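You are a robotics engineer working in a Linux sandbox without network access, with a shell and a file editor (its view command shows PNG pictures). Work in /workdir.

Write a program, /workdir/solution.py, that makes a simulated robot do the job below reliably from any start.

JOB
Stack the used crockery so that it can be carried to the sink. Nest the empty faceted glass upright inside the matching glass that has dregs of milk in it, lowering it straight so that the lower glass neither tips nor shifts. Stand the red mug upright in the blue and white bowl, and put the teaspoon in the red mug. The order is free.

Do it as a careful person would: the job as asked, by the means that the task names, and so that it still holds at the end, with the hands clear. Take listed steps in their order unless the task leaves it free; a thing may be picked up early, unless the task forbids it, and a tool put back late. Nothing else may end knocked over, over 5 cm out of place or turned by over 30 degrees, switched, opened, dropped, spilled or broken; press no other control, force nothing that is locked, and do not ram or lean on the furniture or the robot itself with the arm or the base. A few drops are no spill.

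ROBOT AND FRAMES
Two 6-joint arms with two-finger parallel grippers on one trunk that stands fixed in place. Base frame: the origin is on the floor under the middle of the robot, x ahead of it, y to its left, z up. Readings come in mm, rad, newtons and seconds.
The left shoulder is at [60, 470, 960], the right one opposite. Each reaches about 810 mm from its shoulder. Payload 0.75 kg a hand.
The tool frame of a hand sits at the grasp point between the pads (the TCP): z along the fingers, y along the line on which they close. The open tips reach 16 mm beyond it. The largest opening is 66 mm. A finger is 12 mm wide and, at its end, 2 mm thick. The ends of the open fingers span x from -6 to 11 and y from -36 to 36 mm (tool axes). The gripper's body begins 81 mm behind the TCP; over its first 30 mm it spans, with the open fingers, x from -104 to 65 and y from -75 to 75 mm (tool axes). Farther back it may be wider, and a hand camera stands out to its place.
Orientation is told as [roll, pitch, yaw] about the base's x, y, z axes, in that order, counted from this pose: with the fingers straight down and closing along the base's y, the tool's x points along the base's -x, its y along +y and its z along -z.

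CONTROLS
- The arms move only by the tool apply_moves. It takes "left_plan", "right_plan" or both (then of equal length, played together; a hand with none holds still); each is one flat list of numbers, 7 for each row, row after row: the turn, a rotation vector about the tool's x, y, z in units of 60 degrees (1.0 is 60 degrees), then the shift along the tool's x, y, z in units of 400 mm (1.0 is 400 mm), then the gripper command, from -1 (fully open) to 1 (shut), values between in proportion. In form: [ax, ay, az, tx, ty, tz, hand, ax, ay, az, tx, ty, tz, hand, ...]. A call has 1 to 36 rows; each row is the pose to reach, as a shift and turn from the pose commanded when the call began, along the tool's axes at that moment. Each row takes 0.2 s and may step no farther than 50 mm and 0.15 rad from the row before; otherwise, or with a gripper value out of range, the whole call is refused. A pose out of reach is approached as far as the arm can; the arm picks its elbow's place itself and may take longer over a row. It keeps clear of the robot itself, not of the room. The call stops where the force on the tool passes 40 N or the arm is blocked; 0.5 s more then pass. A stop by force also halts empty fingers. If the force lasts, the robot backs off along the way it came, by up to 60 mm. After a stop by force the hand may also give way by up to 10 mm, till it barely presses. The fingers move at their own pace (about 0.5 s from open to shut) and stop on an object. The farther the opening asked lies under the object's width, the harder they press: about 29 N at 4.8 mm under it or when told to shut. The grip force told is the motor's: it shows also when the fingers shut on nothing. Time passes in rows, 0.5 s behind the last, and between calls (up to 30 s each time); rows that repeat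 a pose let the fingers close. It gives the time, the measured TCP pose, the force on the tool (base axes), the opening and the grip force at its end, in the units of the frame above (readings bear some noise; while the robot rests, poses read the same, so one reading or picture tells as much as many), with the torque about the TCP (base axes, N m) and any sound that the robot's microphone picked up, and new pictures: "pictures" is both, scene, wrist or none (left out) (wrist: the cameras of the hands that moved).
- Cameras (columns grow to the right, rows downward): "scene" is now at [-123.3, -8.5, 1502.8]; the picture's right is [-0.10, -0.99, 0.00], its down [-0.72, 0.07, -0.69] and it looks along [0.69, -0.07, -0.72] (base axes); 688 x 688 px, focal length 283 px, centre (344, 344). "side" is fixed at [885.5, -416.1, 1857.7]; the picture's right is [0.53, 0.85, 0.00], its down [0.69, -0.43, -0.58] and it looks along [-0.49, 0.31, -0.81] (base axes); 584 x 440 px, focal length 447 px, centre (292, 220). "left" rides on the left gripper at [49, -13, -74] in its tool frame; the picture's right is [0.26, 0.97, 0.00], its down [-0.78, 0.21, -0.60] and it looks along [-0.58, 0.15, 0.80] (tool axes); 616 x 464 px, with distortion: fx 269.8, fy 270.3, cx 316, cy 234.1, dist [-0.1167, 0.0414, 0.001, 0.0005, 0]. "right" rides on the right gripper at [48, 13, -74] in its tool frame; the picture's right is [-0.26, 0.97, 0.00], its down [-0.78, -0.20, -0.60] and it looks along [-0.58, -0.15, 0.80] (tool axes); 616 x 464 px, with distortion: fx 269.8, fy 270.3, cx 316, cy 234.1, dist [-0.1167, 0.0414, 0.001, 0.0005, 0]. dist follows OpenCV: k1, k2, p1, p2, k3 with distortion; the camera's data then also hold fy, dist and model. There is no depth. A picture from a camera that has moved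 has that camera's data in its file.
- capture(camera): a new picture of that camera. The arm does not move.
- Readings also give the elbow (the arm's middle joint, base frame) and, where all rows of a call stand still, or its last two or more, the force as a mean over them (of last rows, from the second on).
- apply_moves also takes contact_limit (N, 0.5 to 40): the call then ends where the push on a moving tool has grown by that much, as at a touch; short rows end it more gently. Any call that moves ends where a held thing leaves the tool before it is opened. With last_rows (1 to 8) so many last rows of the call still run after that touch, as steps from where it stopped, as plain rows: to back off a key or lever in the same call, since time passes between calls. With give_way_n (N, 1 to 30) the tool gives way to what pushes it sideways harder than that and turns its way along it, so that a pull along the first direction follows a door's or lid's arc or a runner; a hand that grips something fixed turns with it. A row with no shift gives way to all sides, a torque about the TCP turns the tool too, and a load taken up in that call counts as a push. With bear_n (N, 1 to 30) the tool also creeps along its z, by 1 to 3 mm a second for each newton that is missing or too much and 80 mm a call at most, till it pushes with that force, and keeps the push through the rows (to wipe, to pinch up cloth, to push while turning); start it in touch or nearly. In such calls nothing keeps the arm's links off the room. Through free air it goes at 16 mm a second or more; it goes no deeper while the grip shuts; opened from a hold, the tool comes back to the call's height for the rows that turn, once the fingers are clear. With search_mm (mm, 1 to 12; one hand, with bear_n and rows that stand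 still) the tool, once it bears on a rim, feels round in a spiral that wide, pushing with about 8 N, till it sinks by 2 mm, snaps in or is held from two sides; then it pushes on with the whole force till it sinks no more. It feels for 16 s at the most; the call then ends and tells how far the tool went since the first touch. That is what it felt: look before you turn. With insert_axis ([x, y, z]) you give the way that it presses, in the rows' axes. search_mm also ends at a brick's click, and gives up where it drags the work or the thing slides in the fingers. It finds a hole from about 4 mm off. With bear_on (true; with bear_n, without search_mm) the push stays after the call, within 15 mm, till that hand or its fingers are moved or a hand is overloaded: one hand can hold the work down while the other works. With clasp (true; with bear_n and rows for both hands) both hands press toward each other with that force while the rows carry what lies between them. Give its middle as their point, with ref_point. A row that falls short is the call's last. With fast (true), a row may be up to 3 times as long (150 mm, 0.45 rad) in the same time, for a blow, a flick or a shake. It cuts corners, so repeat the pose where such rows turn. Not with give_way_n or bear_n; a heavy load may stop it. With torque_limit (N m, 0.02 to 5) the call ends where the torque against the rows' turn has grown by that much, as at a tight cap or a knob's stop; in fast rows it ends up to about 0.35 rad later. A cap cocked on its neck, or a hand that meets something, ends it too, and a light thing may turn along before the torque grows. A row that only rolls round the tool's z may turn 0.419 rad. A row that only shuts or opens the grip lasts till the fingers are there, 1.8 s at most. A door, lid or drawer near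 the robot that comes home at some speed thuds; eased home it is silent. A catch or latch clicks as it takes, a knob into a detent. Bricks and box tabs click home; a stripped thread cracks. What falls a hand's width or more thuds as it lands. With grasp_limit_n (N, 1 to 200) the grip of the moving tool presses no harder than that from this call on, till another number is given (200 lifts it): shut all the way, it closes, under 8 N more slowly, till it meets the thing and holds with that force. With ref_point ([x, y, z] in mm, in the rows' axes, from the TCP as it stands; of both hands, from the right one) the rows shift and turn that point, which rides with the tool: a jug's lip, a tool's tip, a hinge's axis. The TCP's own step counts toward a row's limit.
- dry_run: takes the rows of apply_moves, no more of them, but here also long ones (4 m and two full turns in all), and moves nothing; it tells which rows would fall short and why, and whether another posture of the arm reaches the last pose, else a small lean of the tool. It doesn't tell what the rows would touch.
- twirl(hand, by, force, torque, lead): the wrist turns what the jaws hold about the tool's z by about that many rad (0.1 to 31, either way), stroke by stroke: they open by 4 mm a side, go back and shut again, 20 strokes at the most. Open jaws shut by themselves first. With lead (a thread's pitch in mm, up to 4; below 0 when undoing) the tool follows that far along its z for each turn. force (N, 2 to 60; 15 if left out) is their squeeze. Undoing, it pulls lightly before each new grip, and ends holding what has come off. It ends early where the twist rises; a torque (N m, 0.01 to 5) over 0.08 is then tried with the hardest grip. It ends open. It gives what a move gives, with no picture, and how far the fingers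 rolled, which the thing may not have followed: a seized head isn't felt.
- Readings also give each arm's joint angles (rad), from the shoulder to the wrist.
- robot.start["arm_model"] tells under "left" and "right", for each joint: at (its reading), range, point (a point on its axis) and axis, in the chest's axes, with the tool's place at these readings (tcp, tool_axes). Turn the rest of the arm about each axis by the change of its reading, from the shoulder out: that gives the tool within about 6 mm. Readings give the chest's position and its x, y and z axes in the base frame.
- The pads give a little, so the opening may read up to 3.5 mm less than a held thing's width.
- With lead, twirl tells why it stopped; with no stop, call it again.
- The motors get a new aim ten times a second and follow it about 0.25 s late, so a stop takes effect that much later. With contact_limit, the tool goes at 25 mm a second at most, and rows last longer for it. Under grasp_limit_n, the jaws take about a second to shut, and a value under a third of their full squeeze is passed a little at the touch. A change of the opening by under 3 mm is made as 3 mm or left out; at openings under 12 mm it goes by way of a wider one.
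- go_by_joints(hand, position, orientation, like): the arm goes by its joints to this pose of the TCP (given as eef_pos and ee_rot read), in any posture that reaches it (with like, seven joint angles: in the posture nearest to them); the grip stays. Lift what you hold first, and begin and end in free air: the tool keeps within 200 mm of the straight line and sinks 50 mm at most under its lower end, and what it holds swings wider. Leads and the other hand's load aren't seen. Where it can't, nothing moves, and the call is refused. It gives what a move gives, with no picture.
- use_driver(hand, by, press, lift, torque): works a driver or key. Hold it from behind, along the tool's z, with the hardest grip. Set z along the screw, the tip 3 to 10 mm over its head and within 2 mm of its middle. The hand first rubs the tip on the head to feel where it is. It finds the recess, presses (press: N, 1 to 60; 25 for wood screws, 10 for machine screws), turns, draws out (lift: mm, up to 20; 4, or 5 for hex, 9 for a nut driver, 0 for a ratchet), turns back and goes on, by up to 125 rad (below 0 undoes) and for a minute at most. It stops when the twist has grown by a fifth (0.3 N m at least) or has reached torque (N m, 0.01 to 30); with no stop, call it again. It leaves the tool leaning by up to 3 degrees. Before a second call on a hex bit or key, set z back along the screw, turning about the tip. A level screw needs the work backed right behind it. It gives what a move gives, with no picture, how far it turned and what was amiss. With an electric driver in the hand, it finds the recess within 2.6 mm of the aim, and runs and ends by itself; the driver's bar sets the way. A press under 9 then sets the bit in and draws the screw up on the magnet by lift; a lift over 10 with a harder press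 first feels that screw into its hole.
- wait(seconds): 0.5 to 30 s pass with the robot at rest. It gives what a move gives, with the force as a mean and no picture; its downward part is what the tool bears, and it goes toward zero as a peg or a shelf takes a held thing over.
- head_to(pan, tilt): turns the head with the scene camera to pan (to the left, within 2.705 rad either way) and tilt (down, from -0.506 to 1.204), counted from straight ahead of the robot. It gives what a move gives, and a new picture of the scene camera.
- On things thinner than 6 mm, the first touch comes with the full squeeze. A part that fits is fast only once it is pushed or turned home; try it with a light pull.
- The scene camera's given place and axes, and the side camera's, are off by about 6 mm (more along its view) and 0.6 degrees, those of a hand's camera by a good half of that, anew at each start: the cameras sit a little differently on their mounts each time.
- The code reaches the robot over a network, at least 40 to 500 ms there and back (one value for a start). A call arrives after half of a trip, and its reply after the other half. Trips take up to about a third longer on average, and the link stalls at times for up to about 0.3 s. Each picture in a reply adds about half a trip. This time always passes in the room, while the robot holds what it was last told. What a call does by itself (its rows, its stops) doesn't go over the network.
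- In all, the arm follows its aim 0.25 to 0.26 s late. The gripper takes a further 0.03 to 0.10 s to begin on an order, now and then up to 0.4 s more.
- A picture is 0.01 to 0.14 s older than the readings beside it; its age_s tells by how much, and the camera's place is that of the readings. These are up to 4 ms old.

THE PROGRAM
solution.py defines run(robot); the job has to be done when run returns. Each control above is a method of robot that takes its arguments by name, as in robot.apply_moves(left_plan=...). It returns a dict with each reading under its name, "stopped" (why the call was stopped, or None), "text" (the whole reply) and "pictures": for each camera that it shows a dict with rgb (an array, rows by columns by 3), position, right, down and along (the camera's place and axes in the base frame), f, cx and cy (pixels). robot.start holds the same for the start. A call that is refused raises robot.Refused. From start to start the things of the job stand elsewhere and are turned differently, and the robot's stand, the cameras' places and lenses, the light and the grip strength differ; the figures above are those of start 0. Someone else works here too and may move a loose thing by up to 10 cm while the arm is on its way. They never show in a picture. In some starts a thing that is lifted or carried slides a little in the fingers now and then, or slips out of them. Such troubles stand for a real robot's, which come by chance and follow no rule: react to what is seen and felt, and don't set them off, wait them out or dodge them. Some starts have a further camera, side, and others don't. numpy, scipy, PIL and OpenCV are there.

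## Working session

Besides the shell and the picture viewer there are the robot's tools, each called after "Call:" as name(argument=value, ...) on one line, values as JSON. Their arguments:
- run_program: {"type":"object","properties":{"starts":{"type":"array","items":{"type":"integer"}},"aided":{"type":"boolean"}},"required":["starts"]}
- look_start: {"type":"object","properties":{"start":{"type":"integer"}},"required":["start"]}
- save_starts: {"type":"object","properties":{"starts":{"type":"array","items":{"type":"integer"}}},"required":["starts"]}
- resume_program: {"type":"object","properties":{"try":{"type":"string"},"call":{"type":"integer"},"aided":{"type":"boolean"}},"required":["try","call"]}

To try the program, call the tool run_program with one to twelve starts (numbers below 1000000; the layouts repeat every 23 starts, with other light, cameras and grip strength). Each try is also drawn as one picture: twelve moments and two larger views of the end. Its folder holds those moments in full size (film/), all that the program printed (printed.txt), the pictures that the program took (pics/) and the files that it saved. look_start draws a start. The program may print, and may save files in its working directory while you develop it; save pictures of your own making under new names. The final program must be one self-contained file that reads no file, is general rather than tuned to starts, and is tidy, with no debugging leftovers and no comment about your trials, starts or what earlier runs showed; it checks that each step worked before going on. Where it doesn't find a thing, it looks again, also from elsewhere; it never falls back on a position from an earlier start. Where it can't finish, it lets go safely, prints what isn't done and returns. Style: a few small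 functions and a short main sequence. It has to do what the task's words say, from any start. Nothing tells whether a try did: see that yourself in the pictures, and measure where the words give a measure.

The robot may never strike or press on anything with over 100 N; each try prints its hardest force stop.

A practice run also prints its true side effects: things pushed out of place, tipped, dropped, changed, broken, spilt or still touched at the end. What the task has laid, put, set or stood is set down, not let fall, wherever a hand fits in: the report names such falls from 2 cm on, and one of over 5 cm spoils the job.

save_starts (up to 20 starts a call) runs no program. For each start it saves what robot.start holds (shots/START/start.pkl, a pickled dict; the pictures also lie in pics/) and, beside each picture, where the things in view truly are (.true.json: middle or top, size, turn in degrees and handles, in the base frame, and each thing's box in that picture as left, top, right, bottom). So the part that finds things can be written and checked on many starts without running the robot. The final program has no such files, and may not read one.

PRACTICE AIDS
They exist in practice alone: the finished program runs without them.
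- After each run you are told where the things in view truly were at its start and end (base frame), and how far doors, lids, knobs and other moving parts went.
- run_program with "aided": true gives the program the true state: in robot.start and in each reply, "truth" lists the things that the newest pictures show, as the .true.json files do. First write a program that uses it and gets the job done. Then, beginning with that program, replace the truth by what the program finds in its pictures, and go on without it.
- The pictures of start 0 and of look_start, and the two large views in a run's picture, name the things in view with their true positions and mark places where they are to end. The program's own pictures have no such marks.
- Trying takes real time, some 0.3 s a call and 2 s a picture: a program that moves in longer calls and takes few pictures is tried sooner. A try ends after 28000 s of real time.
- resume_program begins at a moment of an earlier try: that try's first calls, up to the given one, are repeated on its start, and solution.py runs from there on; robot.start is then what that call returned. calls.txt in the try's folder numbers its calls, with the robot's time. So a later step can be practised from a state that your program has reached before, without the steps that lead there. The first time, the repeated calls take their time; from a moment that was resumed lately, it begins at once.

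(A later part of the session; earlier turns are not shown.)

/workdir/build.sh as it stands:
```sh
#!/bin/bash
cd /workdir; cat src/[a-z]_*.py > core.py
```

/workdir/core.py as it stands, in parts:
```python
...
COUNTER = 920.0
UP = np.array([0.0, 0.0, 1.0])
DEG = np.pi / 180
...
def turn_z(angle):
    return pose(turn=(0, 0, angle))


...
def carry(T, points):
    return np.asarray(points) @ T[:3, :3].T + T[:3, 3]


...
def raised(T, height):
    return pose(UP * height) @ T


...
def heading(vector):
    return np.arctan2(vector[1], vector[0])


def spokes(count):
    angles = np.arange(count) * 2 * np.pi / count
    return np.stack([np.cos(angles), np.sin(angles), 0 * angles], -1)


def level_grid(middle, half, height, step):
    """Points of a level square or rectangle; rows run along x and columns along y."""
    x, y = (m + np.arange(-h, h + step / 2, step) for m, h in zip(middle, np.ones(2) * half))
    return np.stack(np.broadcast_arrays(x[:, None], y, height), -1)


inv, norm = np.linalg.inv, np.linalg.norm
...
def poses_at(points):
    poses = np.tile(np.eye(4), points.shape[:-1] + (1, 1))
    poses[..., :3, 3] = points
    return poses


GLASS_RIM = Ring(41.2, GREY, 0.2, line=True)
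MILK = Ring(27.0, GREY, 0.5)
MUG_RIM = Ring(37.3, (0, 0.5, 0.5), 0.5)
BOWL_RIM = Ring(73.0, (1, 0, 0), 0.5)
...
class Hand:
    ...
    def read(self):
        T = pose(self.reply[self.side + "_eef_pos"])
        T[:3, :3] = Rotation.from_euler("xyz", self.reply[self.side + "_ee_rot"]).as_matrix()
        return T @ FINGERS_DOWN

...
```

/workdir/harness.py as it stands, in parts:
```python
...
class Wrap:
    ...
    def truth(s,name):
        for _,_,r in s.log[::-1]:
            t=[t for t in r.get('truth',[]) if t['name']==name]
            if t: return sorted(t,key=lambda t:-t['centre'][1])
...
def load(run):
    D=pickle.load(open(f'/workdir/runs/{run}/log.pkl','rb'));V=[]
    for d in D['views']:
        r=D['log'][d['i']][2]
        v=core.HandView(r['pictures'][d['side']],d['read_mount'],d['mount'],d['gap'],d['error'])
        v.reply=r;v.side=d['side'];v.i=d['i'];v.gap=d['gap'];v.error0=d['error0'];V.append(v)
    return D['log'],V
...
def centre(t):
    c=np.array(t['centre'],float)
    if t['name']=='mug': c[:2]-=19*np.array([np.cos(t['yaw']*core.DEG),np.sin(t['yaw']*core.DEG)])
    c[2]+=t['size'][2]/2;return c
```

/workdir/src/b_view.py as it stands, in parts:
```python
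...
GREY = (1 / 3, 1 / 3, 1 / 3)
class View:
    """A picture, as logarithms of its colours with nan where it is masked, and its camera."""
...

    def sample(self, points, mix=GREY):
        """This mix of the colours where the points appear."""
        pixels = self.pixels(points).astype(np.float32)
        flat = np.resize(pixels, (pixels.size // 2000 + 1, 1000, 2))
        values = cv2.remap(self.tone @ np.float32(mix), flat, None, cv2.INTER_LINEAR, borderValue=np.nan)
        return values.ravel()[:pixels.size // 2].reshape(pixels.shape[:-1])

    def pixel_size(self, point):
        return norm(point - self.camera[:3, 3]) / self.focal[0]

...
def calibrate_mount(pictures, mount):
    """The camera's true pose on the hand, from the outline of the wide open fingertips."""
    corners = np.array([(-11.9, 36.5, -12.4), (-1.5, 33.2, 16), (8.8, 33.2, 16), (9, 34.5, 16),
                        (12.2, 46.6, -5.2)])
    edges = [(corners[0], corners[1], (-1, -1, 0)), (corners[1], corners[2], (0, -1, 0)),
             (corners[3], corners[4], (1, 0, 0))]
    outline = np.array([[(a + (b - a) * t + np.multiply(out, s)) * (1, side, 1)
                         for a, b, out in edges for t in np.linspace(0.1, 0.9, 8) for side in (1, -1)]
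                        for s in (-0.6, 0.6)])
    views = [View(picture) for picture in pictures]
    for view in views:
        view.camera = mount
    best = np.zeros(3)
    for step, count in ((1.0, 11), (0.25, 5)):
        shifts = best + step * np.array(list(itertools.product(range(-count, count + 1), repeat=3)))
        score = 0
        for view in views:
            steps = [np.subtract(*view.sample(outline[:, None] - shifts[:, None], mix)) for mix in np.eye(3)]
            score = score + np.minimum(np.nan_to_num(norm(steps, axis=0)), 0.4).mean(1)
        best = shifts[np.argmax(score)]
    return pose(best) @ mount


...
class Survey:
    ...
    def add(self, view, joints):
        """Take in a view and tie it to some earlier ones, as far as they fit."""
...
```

View /workdir/v/a.png

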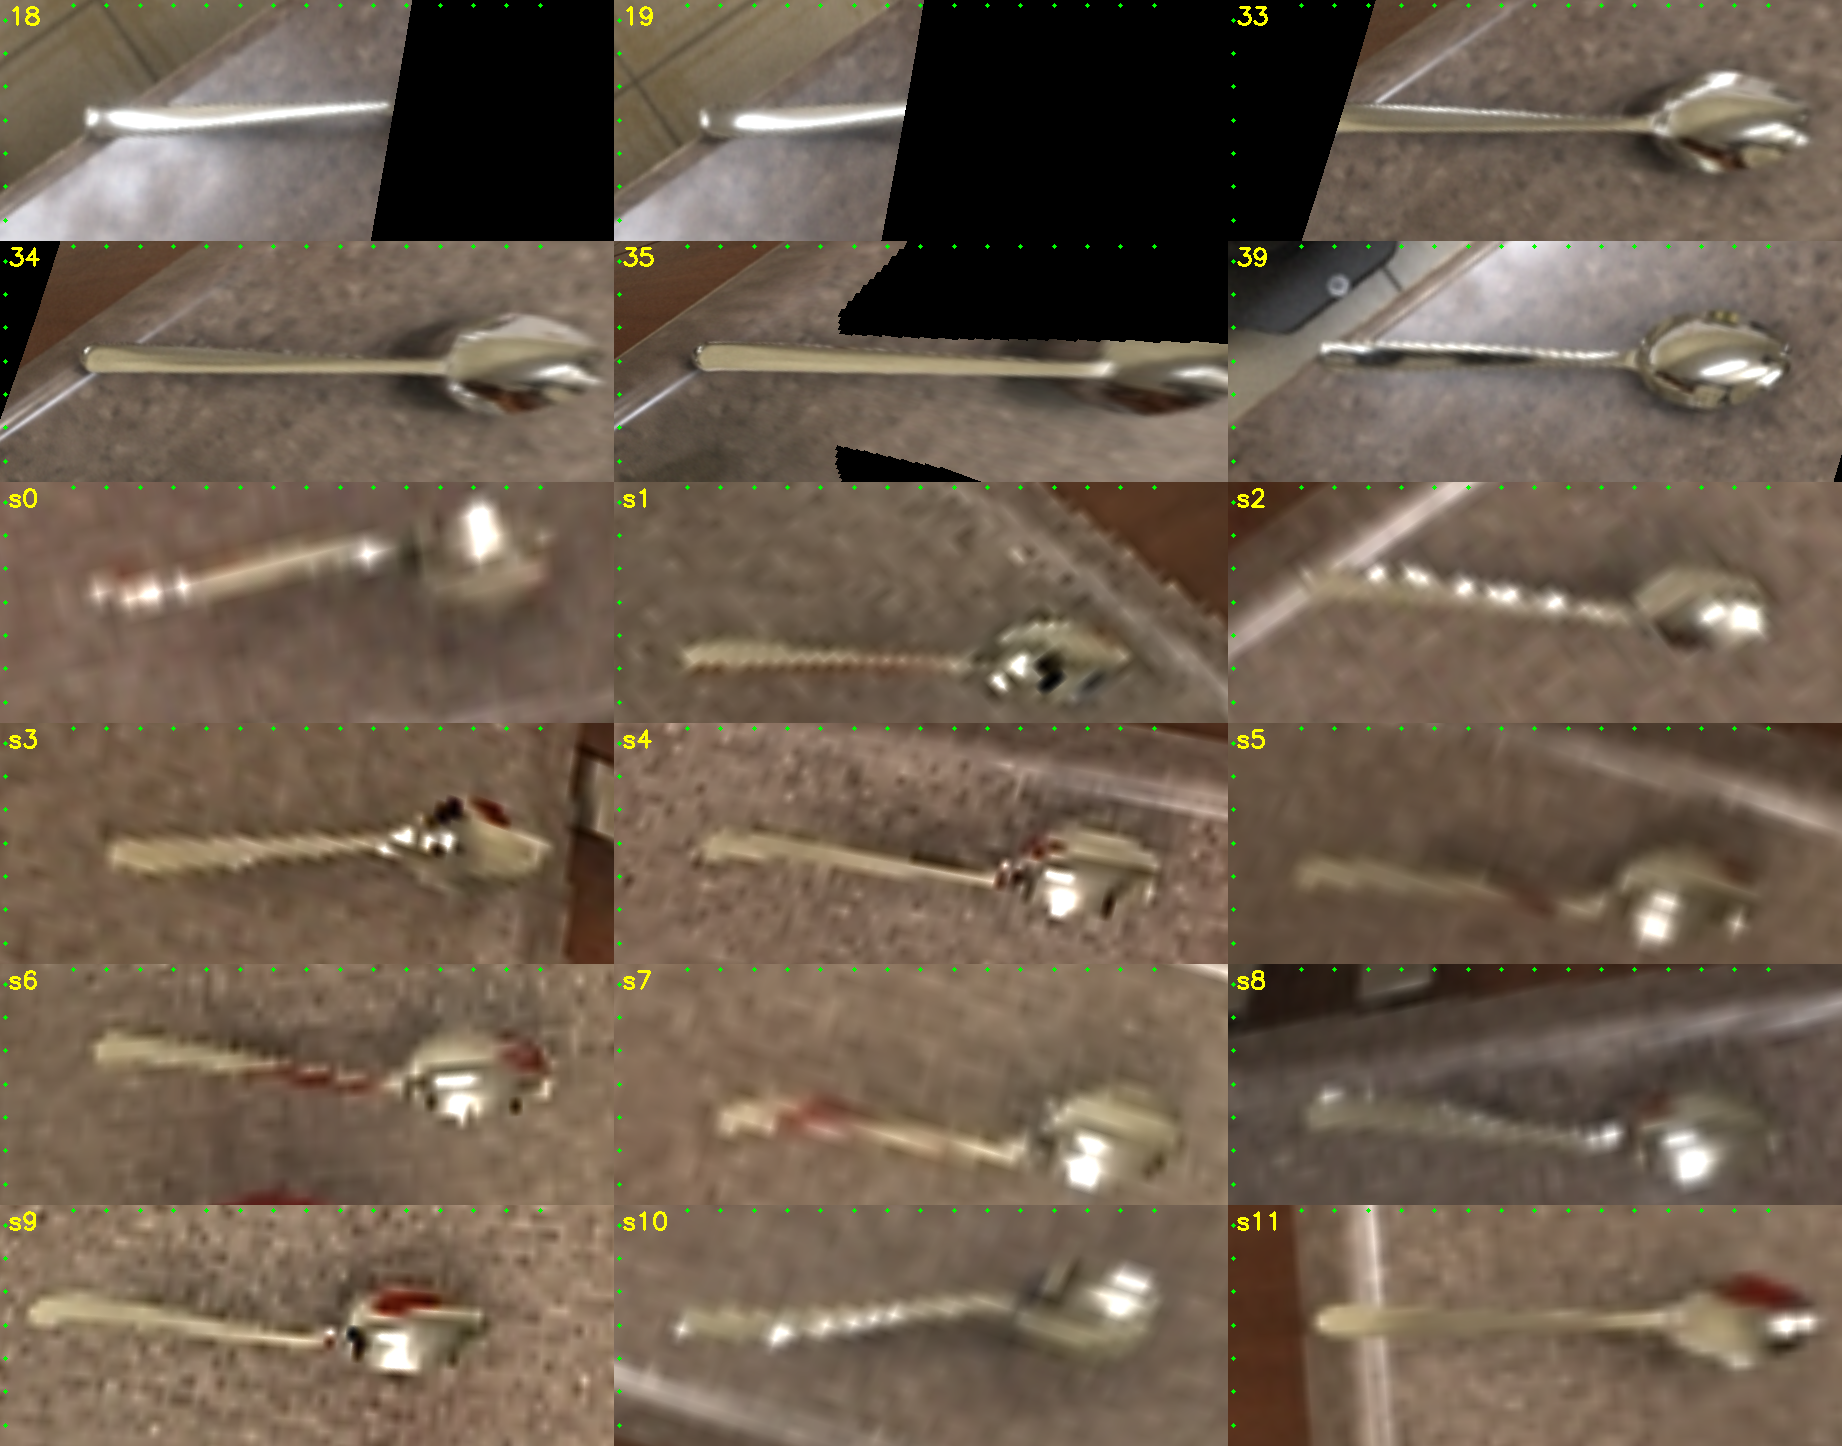

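```bash
cd /workdir && python - <<'E'
s=open('src/b_view.py').read()
a=s.index('    def sample');b=s.index('    def pixel_size')
s=s[:a]+'''    def sample(self, points, mix=GREY):
        """This mix of the colours, or these columns of mixes, where the points appear."""
        pixels = self.pixels(points).astype(np.float32)
        flat = np.resize(pixels, (pixels.size // 2000 + 1, 1000, 2))
        values = cv2.remap(self.tone, flat, None, cv2.INTER_LINEAR, borderValue=(np.nan,) * 3)
        return values.reshape(-1, 3)[:pixels.size // 2].reshape(pixels.shape[:-1] + (3,)) @ np.float32(mix)

'''+s[b:]
s=s.replace('''            steps = [np.subtract(*view.sample(outline[:, None] - shifts[:, None], mix)) for mix in np.eye(3)]
            score = score + np.minimum(np.nan_to_num(norm(steps, axis=0)), 0.4).mean(1)
''','''            inside, outside = view.sample(outline[:, None] - shifts[:, None], np.eye(3))
            score = score + np.minimum(np.nan_to_num(norm(outside - inside, axis=-1)), 0.4).mean(1)
''')
open('src/b_view.py','w').write(s)
s=open('src/c_find.py').read()
s+='''RED, BLUE = (1, -0.5, -0.5), (-1, 0, 1)


@dataclass(eq=False)
class Vessel:
    """A round piece of crockery. Its pose is that of the middle of its rim, with x toward a handle."""
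    name: str
    ring: Ring
    height: float
    tint: tuple = None
    milk: bool = False
    handle: bool = False
    pose: np.ndarray = None

    def looks_right(self, view, rim):
        """Whether the vessel with this rim has the colour, or the milk or none, that it should."""
        if self.tint is None:
            pool = level_grid(rim[:2, 3], 4 * max(1, view.pixel_size(rim[:3, 3])), COUNTER + 17, 1.5)
            return (MILK.score(view, poses_at(pool)).max() > 0.45) == self.milk
        wall = [spokes(36) * (self.ring.radius + 1 - 0.1 * depth) - UP * depth for depth in (0, 3, 10, 25)]
        return (view.sample(carry(rim, wall), self.tint) > (0.6 if self.handle else 0.1)).any(0).mean() > 0.15

    def candidates(self, view, middle, reach):
        """Poses round a point at which the view shows such a vessel, the likeliest first."""
        step = max(1.5, 0.7 * view.pixel_size(middle))
        rims = poses_at(level_grid(middle, reach, middle[2], step))
        score = self.ring.score(view, rims)
        if self.milk:
            score += cv2.dilate(MILK.score(view, raised(rims, COUNTER + 17 - middle[2])), np.ones((7, 7)))
        for rim, value in peaks(score, rims, int(30 / step)):
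            if self.looks_right(view, rim):
                yield rim, value

    def turn_to_handle(self, view, rim):
        """The rim's pose, turned so that its x points to where the handle shows."""
        bow = np.array([(50, 0, -15), (60, 0, -16), (68, 0, -23), (72, 0, -35), (70, 0, -50), (60, 0, -66)])
        turned = [rim @ turn_z(angle) for angle in np.arange(0, 360, 4) * DEG]
        on, left, right = (np.array([carry(T, bow + (0, aside, 0)) for T in turned]) for aside in (0, 13, -13))
        red = [np.clip(np.nan_to_num(view.sample(points, RED)) - 0.4, 0, 0.4) for points in (on, left, right)]
        score = np.maximum(red[0] - (red[1] + red[2]) / 2, 0).mean(1)
        return turned[score.argmax()], score.max()


def peaks(score, poses, apart, count=12):
    """The poses at the highest local peaks of a map of scores, with these scores."""
    tops = score >= cv2.dilate(score, np.ones((2 * apart + 1,) * 2))
    return [(poses[tops][i], score[tops][i]) for i in np.argsort(-score[tops])[:count]]


def spoon_shape():
    """Points on and beside the spoon's handle, and on and beside its bowl."""
    x = np.linspace(-66, 16, 22)
    line = np.stack([x, 0 * x, np.interp(x, (-70, -50, 15), (2.5, 3.5, 13))], -1)
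    flank = np.outer(np.interp(x, (-60, 15), (4.2, 2)) + 5, (0, 1, 0))
    rays = spokes(24)
    bowl = [rays * (23 * share, 14.5 * share, 0) + (47, 0, 9) for share in (0.3, 0.6, 0.85)]
    return ((np.r_[line, line + flank * 0.2, line - flank * 0.2],
             np.r_[line + flank, line - flank, [(x, 0, 2) for x in range(-86, -74, 2)]]),
            (np.concatenate(bowl), (rays * (31, 22, 0) + (47, 0, 6))[abs(rays[:, 0] + 1) > 0.01]))


def oddness(view, points, step):
    """From 0 to 1, how unlike the counter round it each point of a level grid looks."""
    colours = view.sample(points, np.array([GREY, (-3, 3, 0), (0, 2, -2)]).T)
    seen = np.isfinite(colours).all(-1)
    colours = np.nan_to_num(colours - np.ma.median(np.ma.masked_invalid(colours), 1, keepdims=True).filled(0))
    around = cv2.medianBlur(np.clip(128 + 80 * colours, 0, 255).astype(np.uint8), int(25 / step) * 2 + 1)
    odd = norm(cv2.GaussianBlur(colours, (0, 0), 1.2 / step) - (around - 127.5) / 80, axis=-1)
    return np.where(seen, np.clip(odd / np.median(odd[seen]) / 3 - 0.4, 0, 1), 0.15).astype(np.float32)


def match_spoon(view, middle, reach, angles):
    """The likeliest poses of the spoon round a point, with scores from 0 to 1."""
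    step, half = max(1.0, 0.6 * view.pixel_size(middle)), 100
    points = level_grid(middle, np.add(reach, half), COUNTER, step)
    odd, size = oddness(view, points, step), int(half / step)
    slant = (middle - view.camera[:3, 3]) / (view.camera[2, 3] - COUNTER)
    scores = []
    for angle in angles:
        parts = []
        for part in spoon_shape():
            kernel = np.zeros((2 * size + 1,) * 2, np.float32)
            for spots, sign in zip(part, (1, -1)):
                spots = carry(turn_z(angle), spots) + spots[:, 2:] * slant
                np.add.at(kernel, tuple(np.clip(np.rint(spots[:, :2].T / step).astype(int), -size, size) + size),
                          sign / len(spots))
            parts.append(np.maximum(cv2.filter2D(odd, -1, kernel), 0)[size:-size, size:-size])
        scores.append(np.sqrt(parts[0] * parts[1]))
    poses = poses_at(points[size:-size, size:-size]) @ np.array([turn_z(a) for a in angles])[np.argmax(scores, 0)]
    return peaks(np.max(scores, 0), poses, int(50 / step), 3)
'''
open('src/c_find.py','w').write(s)
E
./build.sh; cat > t13.py <<'E'
from harness import *
from core import *
from t12 import truth
import time
K=dict(bowl=Vessel('bowl',BOWL_RIM,68,tint=BLUE),mug=Vessel('mug',MUG_RIM,95,tint=RED,handle=True),milk=Vessel('m',GLASS_RIM,90,milk=True),glass=Vessel('g',GLASS_RIM,90))
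for s in range(int(sys.argv[1]),int(sys.argv[2])):
    d=pickle.load(open(f'shots/{s}/start.pkl','rb'));v=View(d['pictures']['scene']);T=truth(s);t0=time.time()
    P=level_grid((320,0),(180,300),COUNTER-38,3);prof=np.nanmedian(v.sample(P,(0,.5,.5)),axis=1);edge=P[(prof[2:]-prof[:-2]).argmax()+1,0,0]
    out=[]
    for n,k in K.items():
        c=list(k.candidates(v,np.array([edge+170,0,920+k.height]),(160,600)))
        rank=[i for i,(r,_) in enumerate(c) if norm(r[:2,3]-centre(T[n])[:2])<45]
        out.append(f'{n} {rank[:1]} '+'/'.join(f'{x:.2f}' for _,x in c[:2]))
        if n=='mug' and rank:
            r,x=k.turn_to_handle(v,c[rank[0]][0]);out[-1]+=f' h{(heading(r[:,0])/DEG-T[n]["yaw"]+180)%360-180:.0f}({x:.2f})'
    c=match_spoon(v,np.array([edge+130,0,920]),(130,500),np.arange(0,360,6)*DEG)
    out.append('spoon '+' '.join(f'{x:.2f}'+(f'*{(heading(r[:,0])/DEG-T["spoon"]["yaw"]+180)%360-180:.0f}' if norm(r[:2,3]-T['spoon']['centre'][:2])<40 else f'({r[0,3]-edge:.0f},{r[1,3]:.0f})') for r,x in c))
    print(s,' | '.join(out),round(time.time()-t0,1))
E
python t13.py 0 40
```

```text
0 bowl [0] 1.00 | mug [0] 0.53/0.36 h127(0.15) | milk [0] 1.24/0.42 | glass [0] 0.32/0.18 | spoon 0.64*-2 0.47(100,191) 0.45(208,-44) 4.3
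1 bowl [0] 0.99 | mug [0] 0.84/0.35 h-2(0.18) | milk [0] 1.38 | glass [0] 0.63/0.37 | spoon 0.74*-3 0.51(149,359) 0.47(261,289) 4.4
2 bowl [0] 1.00/1.00 | mug [0] 0.92/0.33 h0(0.20) | milk [0] 1.25 | glass [0] 0.44/0.28 | spoon 0.66*1 0.50(93,315) 0.50(259,487) 5.2
3 bowl [0] 1.00 | mug [0] 0.92/0.41 h-178(0.12) | milk [0] 1.49 | glass [0] 0.76/0.38 | spoon 0.60*-4 0.52(172,127) 0.47(177,56) 4.5
4 bowl [0] 1.00/0.30 | mug [0] 0.54/0.43 h-4(0.21) | milk [0] 1.44 | glass [0] 0.86/0.37 | spoon 0.58*3 0.54(245,-11) 0.51(205,312) 6.5
5 bowl [0] 0.76 | mug [0] 0.53/0.38 h-108(0.17) | milk [0] 1.38 | glass [0] 0.60/0.22 | spoon 0.62*-3 0.52(136,-308) 0.49(84,-367) 4.6
6 bowl [0] 1.00/1.00 | mug [0] 0.92/0.41 h4(0.26) | milk [0] 1.41 | glass [0] 0.55/0.24 | spoon 0.70*0 0.51(253,492) 0.49(151,-184) 6.0
7 bowl [0] 0.98 | mug [0] 0.76/0.37 h0(0.22) | milk [0] 1.50 | glass [1] 0.25/0.17 | spoon 0.64*2 0.54(143,-424) 0.52(219,-459) 4.2
8 bowl [0] 0.77 | mug [0] 0.51/0.35 h-8(0.15) | milk [0] 1.08 | glass [1] 0.25/0.17 | spoon 0.65*-2 0.51(179,244) 0.46(228,-307) 5.2
9 bowl [0] 0.99 | mug [0] 0.86/0.41 h3(0.22) | milk [0] 1.22 | glass [0] 0.65/0.42 | spoon 0.78*1 0.50(212,-267) 0.49(106,255) 6.5
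10 bowl [0] 1.00 | mug [0] 0.57/0.39 h-16(0.15) | milk [0] 1.34 | glass [0] 0.40/0.18 | spoon 0.66*-2 0.54(133,306) 0.47(222,-363) 4.2
11 bowl [0] 0.93 | mug [0] 0.53/0.30 h170(0.13) | milk [0] 1.39 | glass [0] 0.72/0.18 | spoon 0.60*2 0.54(155,330) 0.53(145,-444) 5.9
12 bowl [0] 1.00/0.25 | mug [0] 0.89/0.38 h-1(0.20) | milk [0] 1.25 | glass [0] 0.81/0.19 | spoon 0.68*3 0.50(214,303) 0.48(251,379) 4.7
13 bowl [0] 1.00/1.00 | mug [0] 0.91/0.35 h-2(0.25) | milk [0] 1.36 | glass [0] 0.63/0.24 | spoon 0.64*3 0.53(209,-381) 0.47(173,323) 5.1
14 bowl [0] 1.00/1.00 | mug [0] 0.91/0.41 h0(0.28) | milk [0] 1.37 | glass [0] 0.81/0.38 | spoon 0.60*4 0.56(224,292) 0.51(243,-257) 4.4
15 bowl [0] 1.00 | mug [0] 0.66/0.33 h101(0.16) | milk [0] 1.10/0.46 | glass [1] 0.21/0.17 | spoon 0.65*-2 0.57(251,462) 0.53(242,-337) 3.5
16 bowl [0] 1.00 | mug [0] 0.95/0.31 h-148(0.09) | milk [0] 1.22 | glass [0] 0.53/0.20 | spoon 0.70*-1 0.54(223,244) 0.51(252,498) 4.8
17 bowl [0] 1.00/1.00 | mug [0] 0.99/0.40 h3(0.21) | milk [0] 1.50/0.51 | glass [0] 0.48/0.28 | spoon 0.62*-3 0.56(240,-111) 0.53(218,-348) 3.6
18 bowl [0] 0.87 | mug [0] 0.61/0.34 h0(0.17) | milk [0] 1.40 | glass [0] 0.49/0.21 | spoon 0.75*1 0.51(189,336) 0.48(85,428) 5.5
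19 bowl [0] 0.79 | mug [0] 0.51/0.38 h4(0.21) | milk [0] 1.17 | glass [0] 0.53/0.26 | spoon 0.68*1 0.47(181,288) 0.45(181,-10) 4.9
20 bowl [0] 1.00 | mug [0] 0.70/0.35 h-1(0.23) | milk [0] 1.24/0.37 | glass [0] 0.79/0.25 | spoon 0.70*1 0.50(259,444) 0.48(83,313) 4.8
21 bowl [0] 0.85 | mug [0] 0.58/0.36 h-112(0.16) | milk [0] 1.24/0.55 | glass [0] 0.75/0.20 | spoon 0.65(233,368) 0.63*3 0.47(188,311) 4.9
22 bowl [0] 1.00/0.27 | mug [0] 0.99/0.35 h3(0.18) | milk [0] 1.23 | glass [0] 0.51/0.26 | spoon 0.73*1 0.56(249,357) 0.51(194,-419) 4.7
23 bowl [0] 1.00 | mug [0] 0.83/0.43 h-1(0.20) | milk [0] 1.40 | glass [0] 0.62/0.25 | spoon 0.65*-2 0.49(100,177) 0.46(195,-58) 3.5
24 bowl [0] 0.70 | mug [0] 0.60/0.34 h2(0.21) | milk [0] 1.36/0.36 | glass [0] 0.63/0.16 | spoon 0.73*-3 0.48(152,394) 0.46(260,324) 4.6
25 bowl [0] 0.97 | mug [0] 0.57/0.34 h0(0.19) | milk [0] 1.19 | glass [0] 0.55/0.20 | spoon 0.63*1 0.54(253,496) 0.53(133,325) 4.8
26 bowl [0] 0.95 | mug [0] 0.55/0.39 h-178(0.13) | milk [0] 1.47 | glass [0] 0.72/0.26 | spoon 0.66*-4 0.52(203,376) 0.47(167,122) 4.7
27 bowl [0] 1.00/1.00 | mug [0] 0.81/0.34 h0(0.27) | milk [0] 1.52 | glass [0] 0.83/0.19 | spoon 0.60*-3 0.53(146,54) 0.50(239,-396) 4.9
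28 bowl [0] 0.94 | mug [0] 0.72/0.36 h-0(0.16) | milk [0] 1.43/0.47 | glass [0] 0.59/0.14 | spoon 0.58*3 0.49(139,-306) 0.46(159,309) 3.2
29 bowl [0] 1.00/1.00 | mug [0] 0.97/0.34 h4(0.26) | milk [0] 1.25 | glass [0] 0.29/0.17 | spoon 0.71*0 0.53(254,494) 0.49(148,225) 6.2
30 bowl [0] 1.00/1.00 | mug [0] 0.86/0.31 h0(0.27) | milk [0] 1.56/0.40 | glass [1] 0.36/0.26 | spoon 0.70*2 0.64(198,-384) 0.50(259,423) 5.5
31 bowl [0] 1.00/1.00 | mug [0] 0.97 h0(0.25) | milk [0] 1.41 | glass [1] 0.36/0.31 | spoon 0.65*-2 0.52(250,466) 0.52(223,-296) 6.8
32 bowl [0] 0.87 | mug [0] 0.50/0.37 h175(0.17) | milk [0] 1.31 | glass [0] 0.78/0.28 | spoon 0.72*1 0.48(181,66) 0.47(186,-6) 4.4
33 bowl [0] 1.00/1.00 | mug [0] 0.88/0.37 h-12(0.12) | milk [0] 1.48 | glass [0] 0.40/0.24 | spoon 0.73*-2 0.54(138,306) 0.53(218,-357) 3.7
34 bowl [0] 0.73 | mug [0] 0.53/0.33 h-146(0.17) | milk [0] 1.35 | glass [0] 0.80/0.24 | spoon 0.64*2 0.53(158,336) 0.51(41,-64) 6.2
35 bowl [0] 1.00/0.23 | mug [0] 0.80/0.40 h-1(0.18) | milk [0] 1.35 | glass [0] 0.94/0.19 | spoon 0.69*3 0.48(184,301) 0.46(98,413) 3.6
36 bowl [0] 0.69 | mug [0] 0.55/0.32 h-2(0.19) | milk [0] 1.29/0.45 | glass [0] 0.76/0.20 | spoon 0.56*-3 0.52(235,344) 0.49(208,-404) 6.0
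37 bowl [0] 0.83 | mug [0] 0.54/0.32 h0(0.27) | milk [0] 1.37/0.47 | glass [0] 0.76/0.13 | spoon 0.62*4 0.61(247,337) 0.51(259,426) 5.8
38 bowl [0] 1.00/1.00 | mug [0] 0.97/0.36 h1(0.19) | milk [0] 1.14 | glass [0] 0.37/0.19 | spoon 0.67*-3 0.58(256,460) 0.51(224,-45) 5.1
39 bowl [0] 1.00/1.00 | mug [0] 0.89/0.56 h-32(0.11) | milk [0] 1.20 | glass [0] 0.49/0.38 | spoon 0.69*-1 0.52(221,246) 0.48(184,88) 6.2
```

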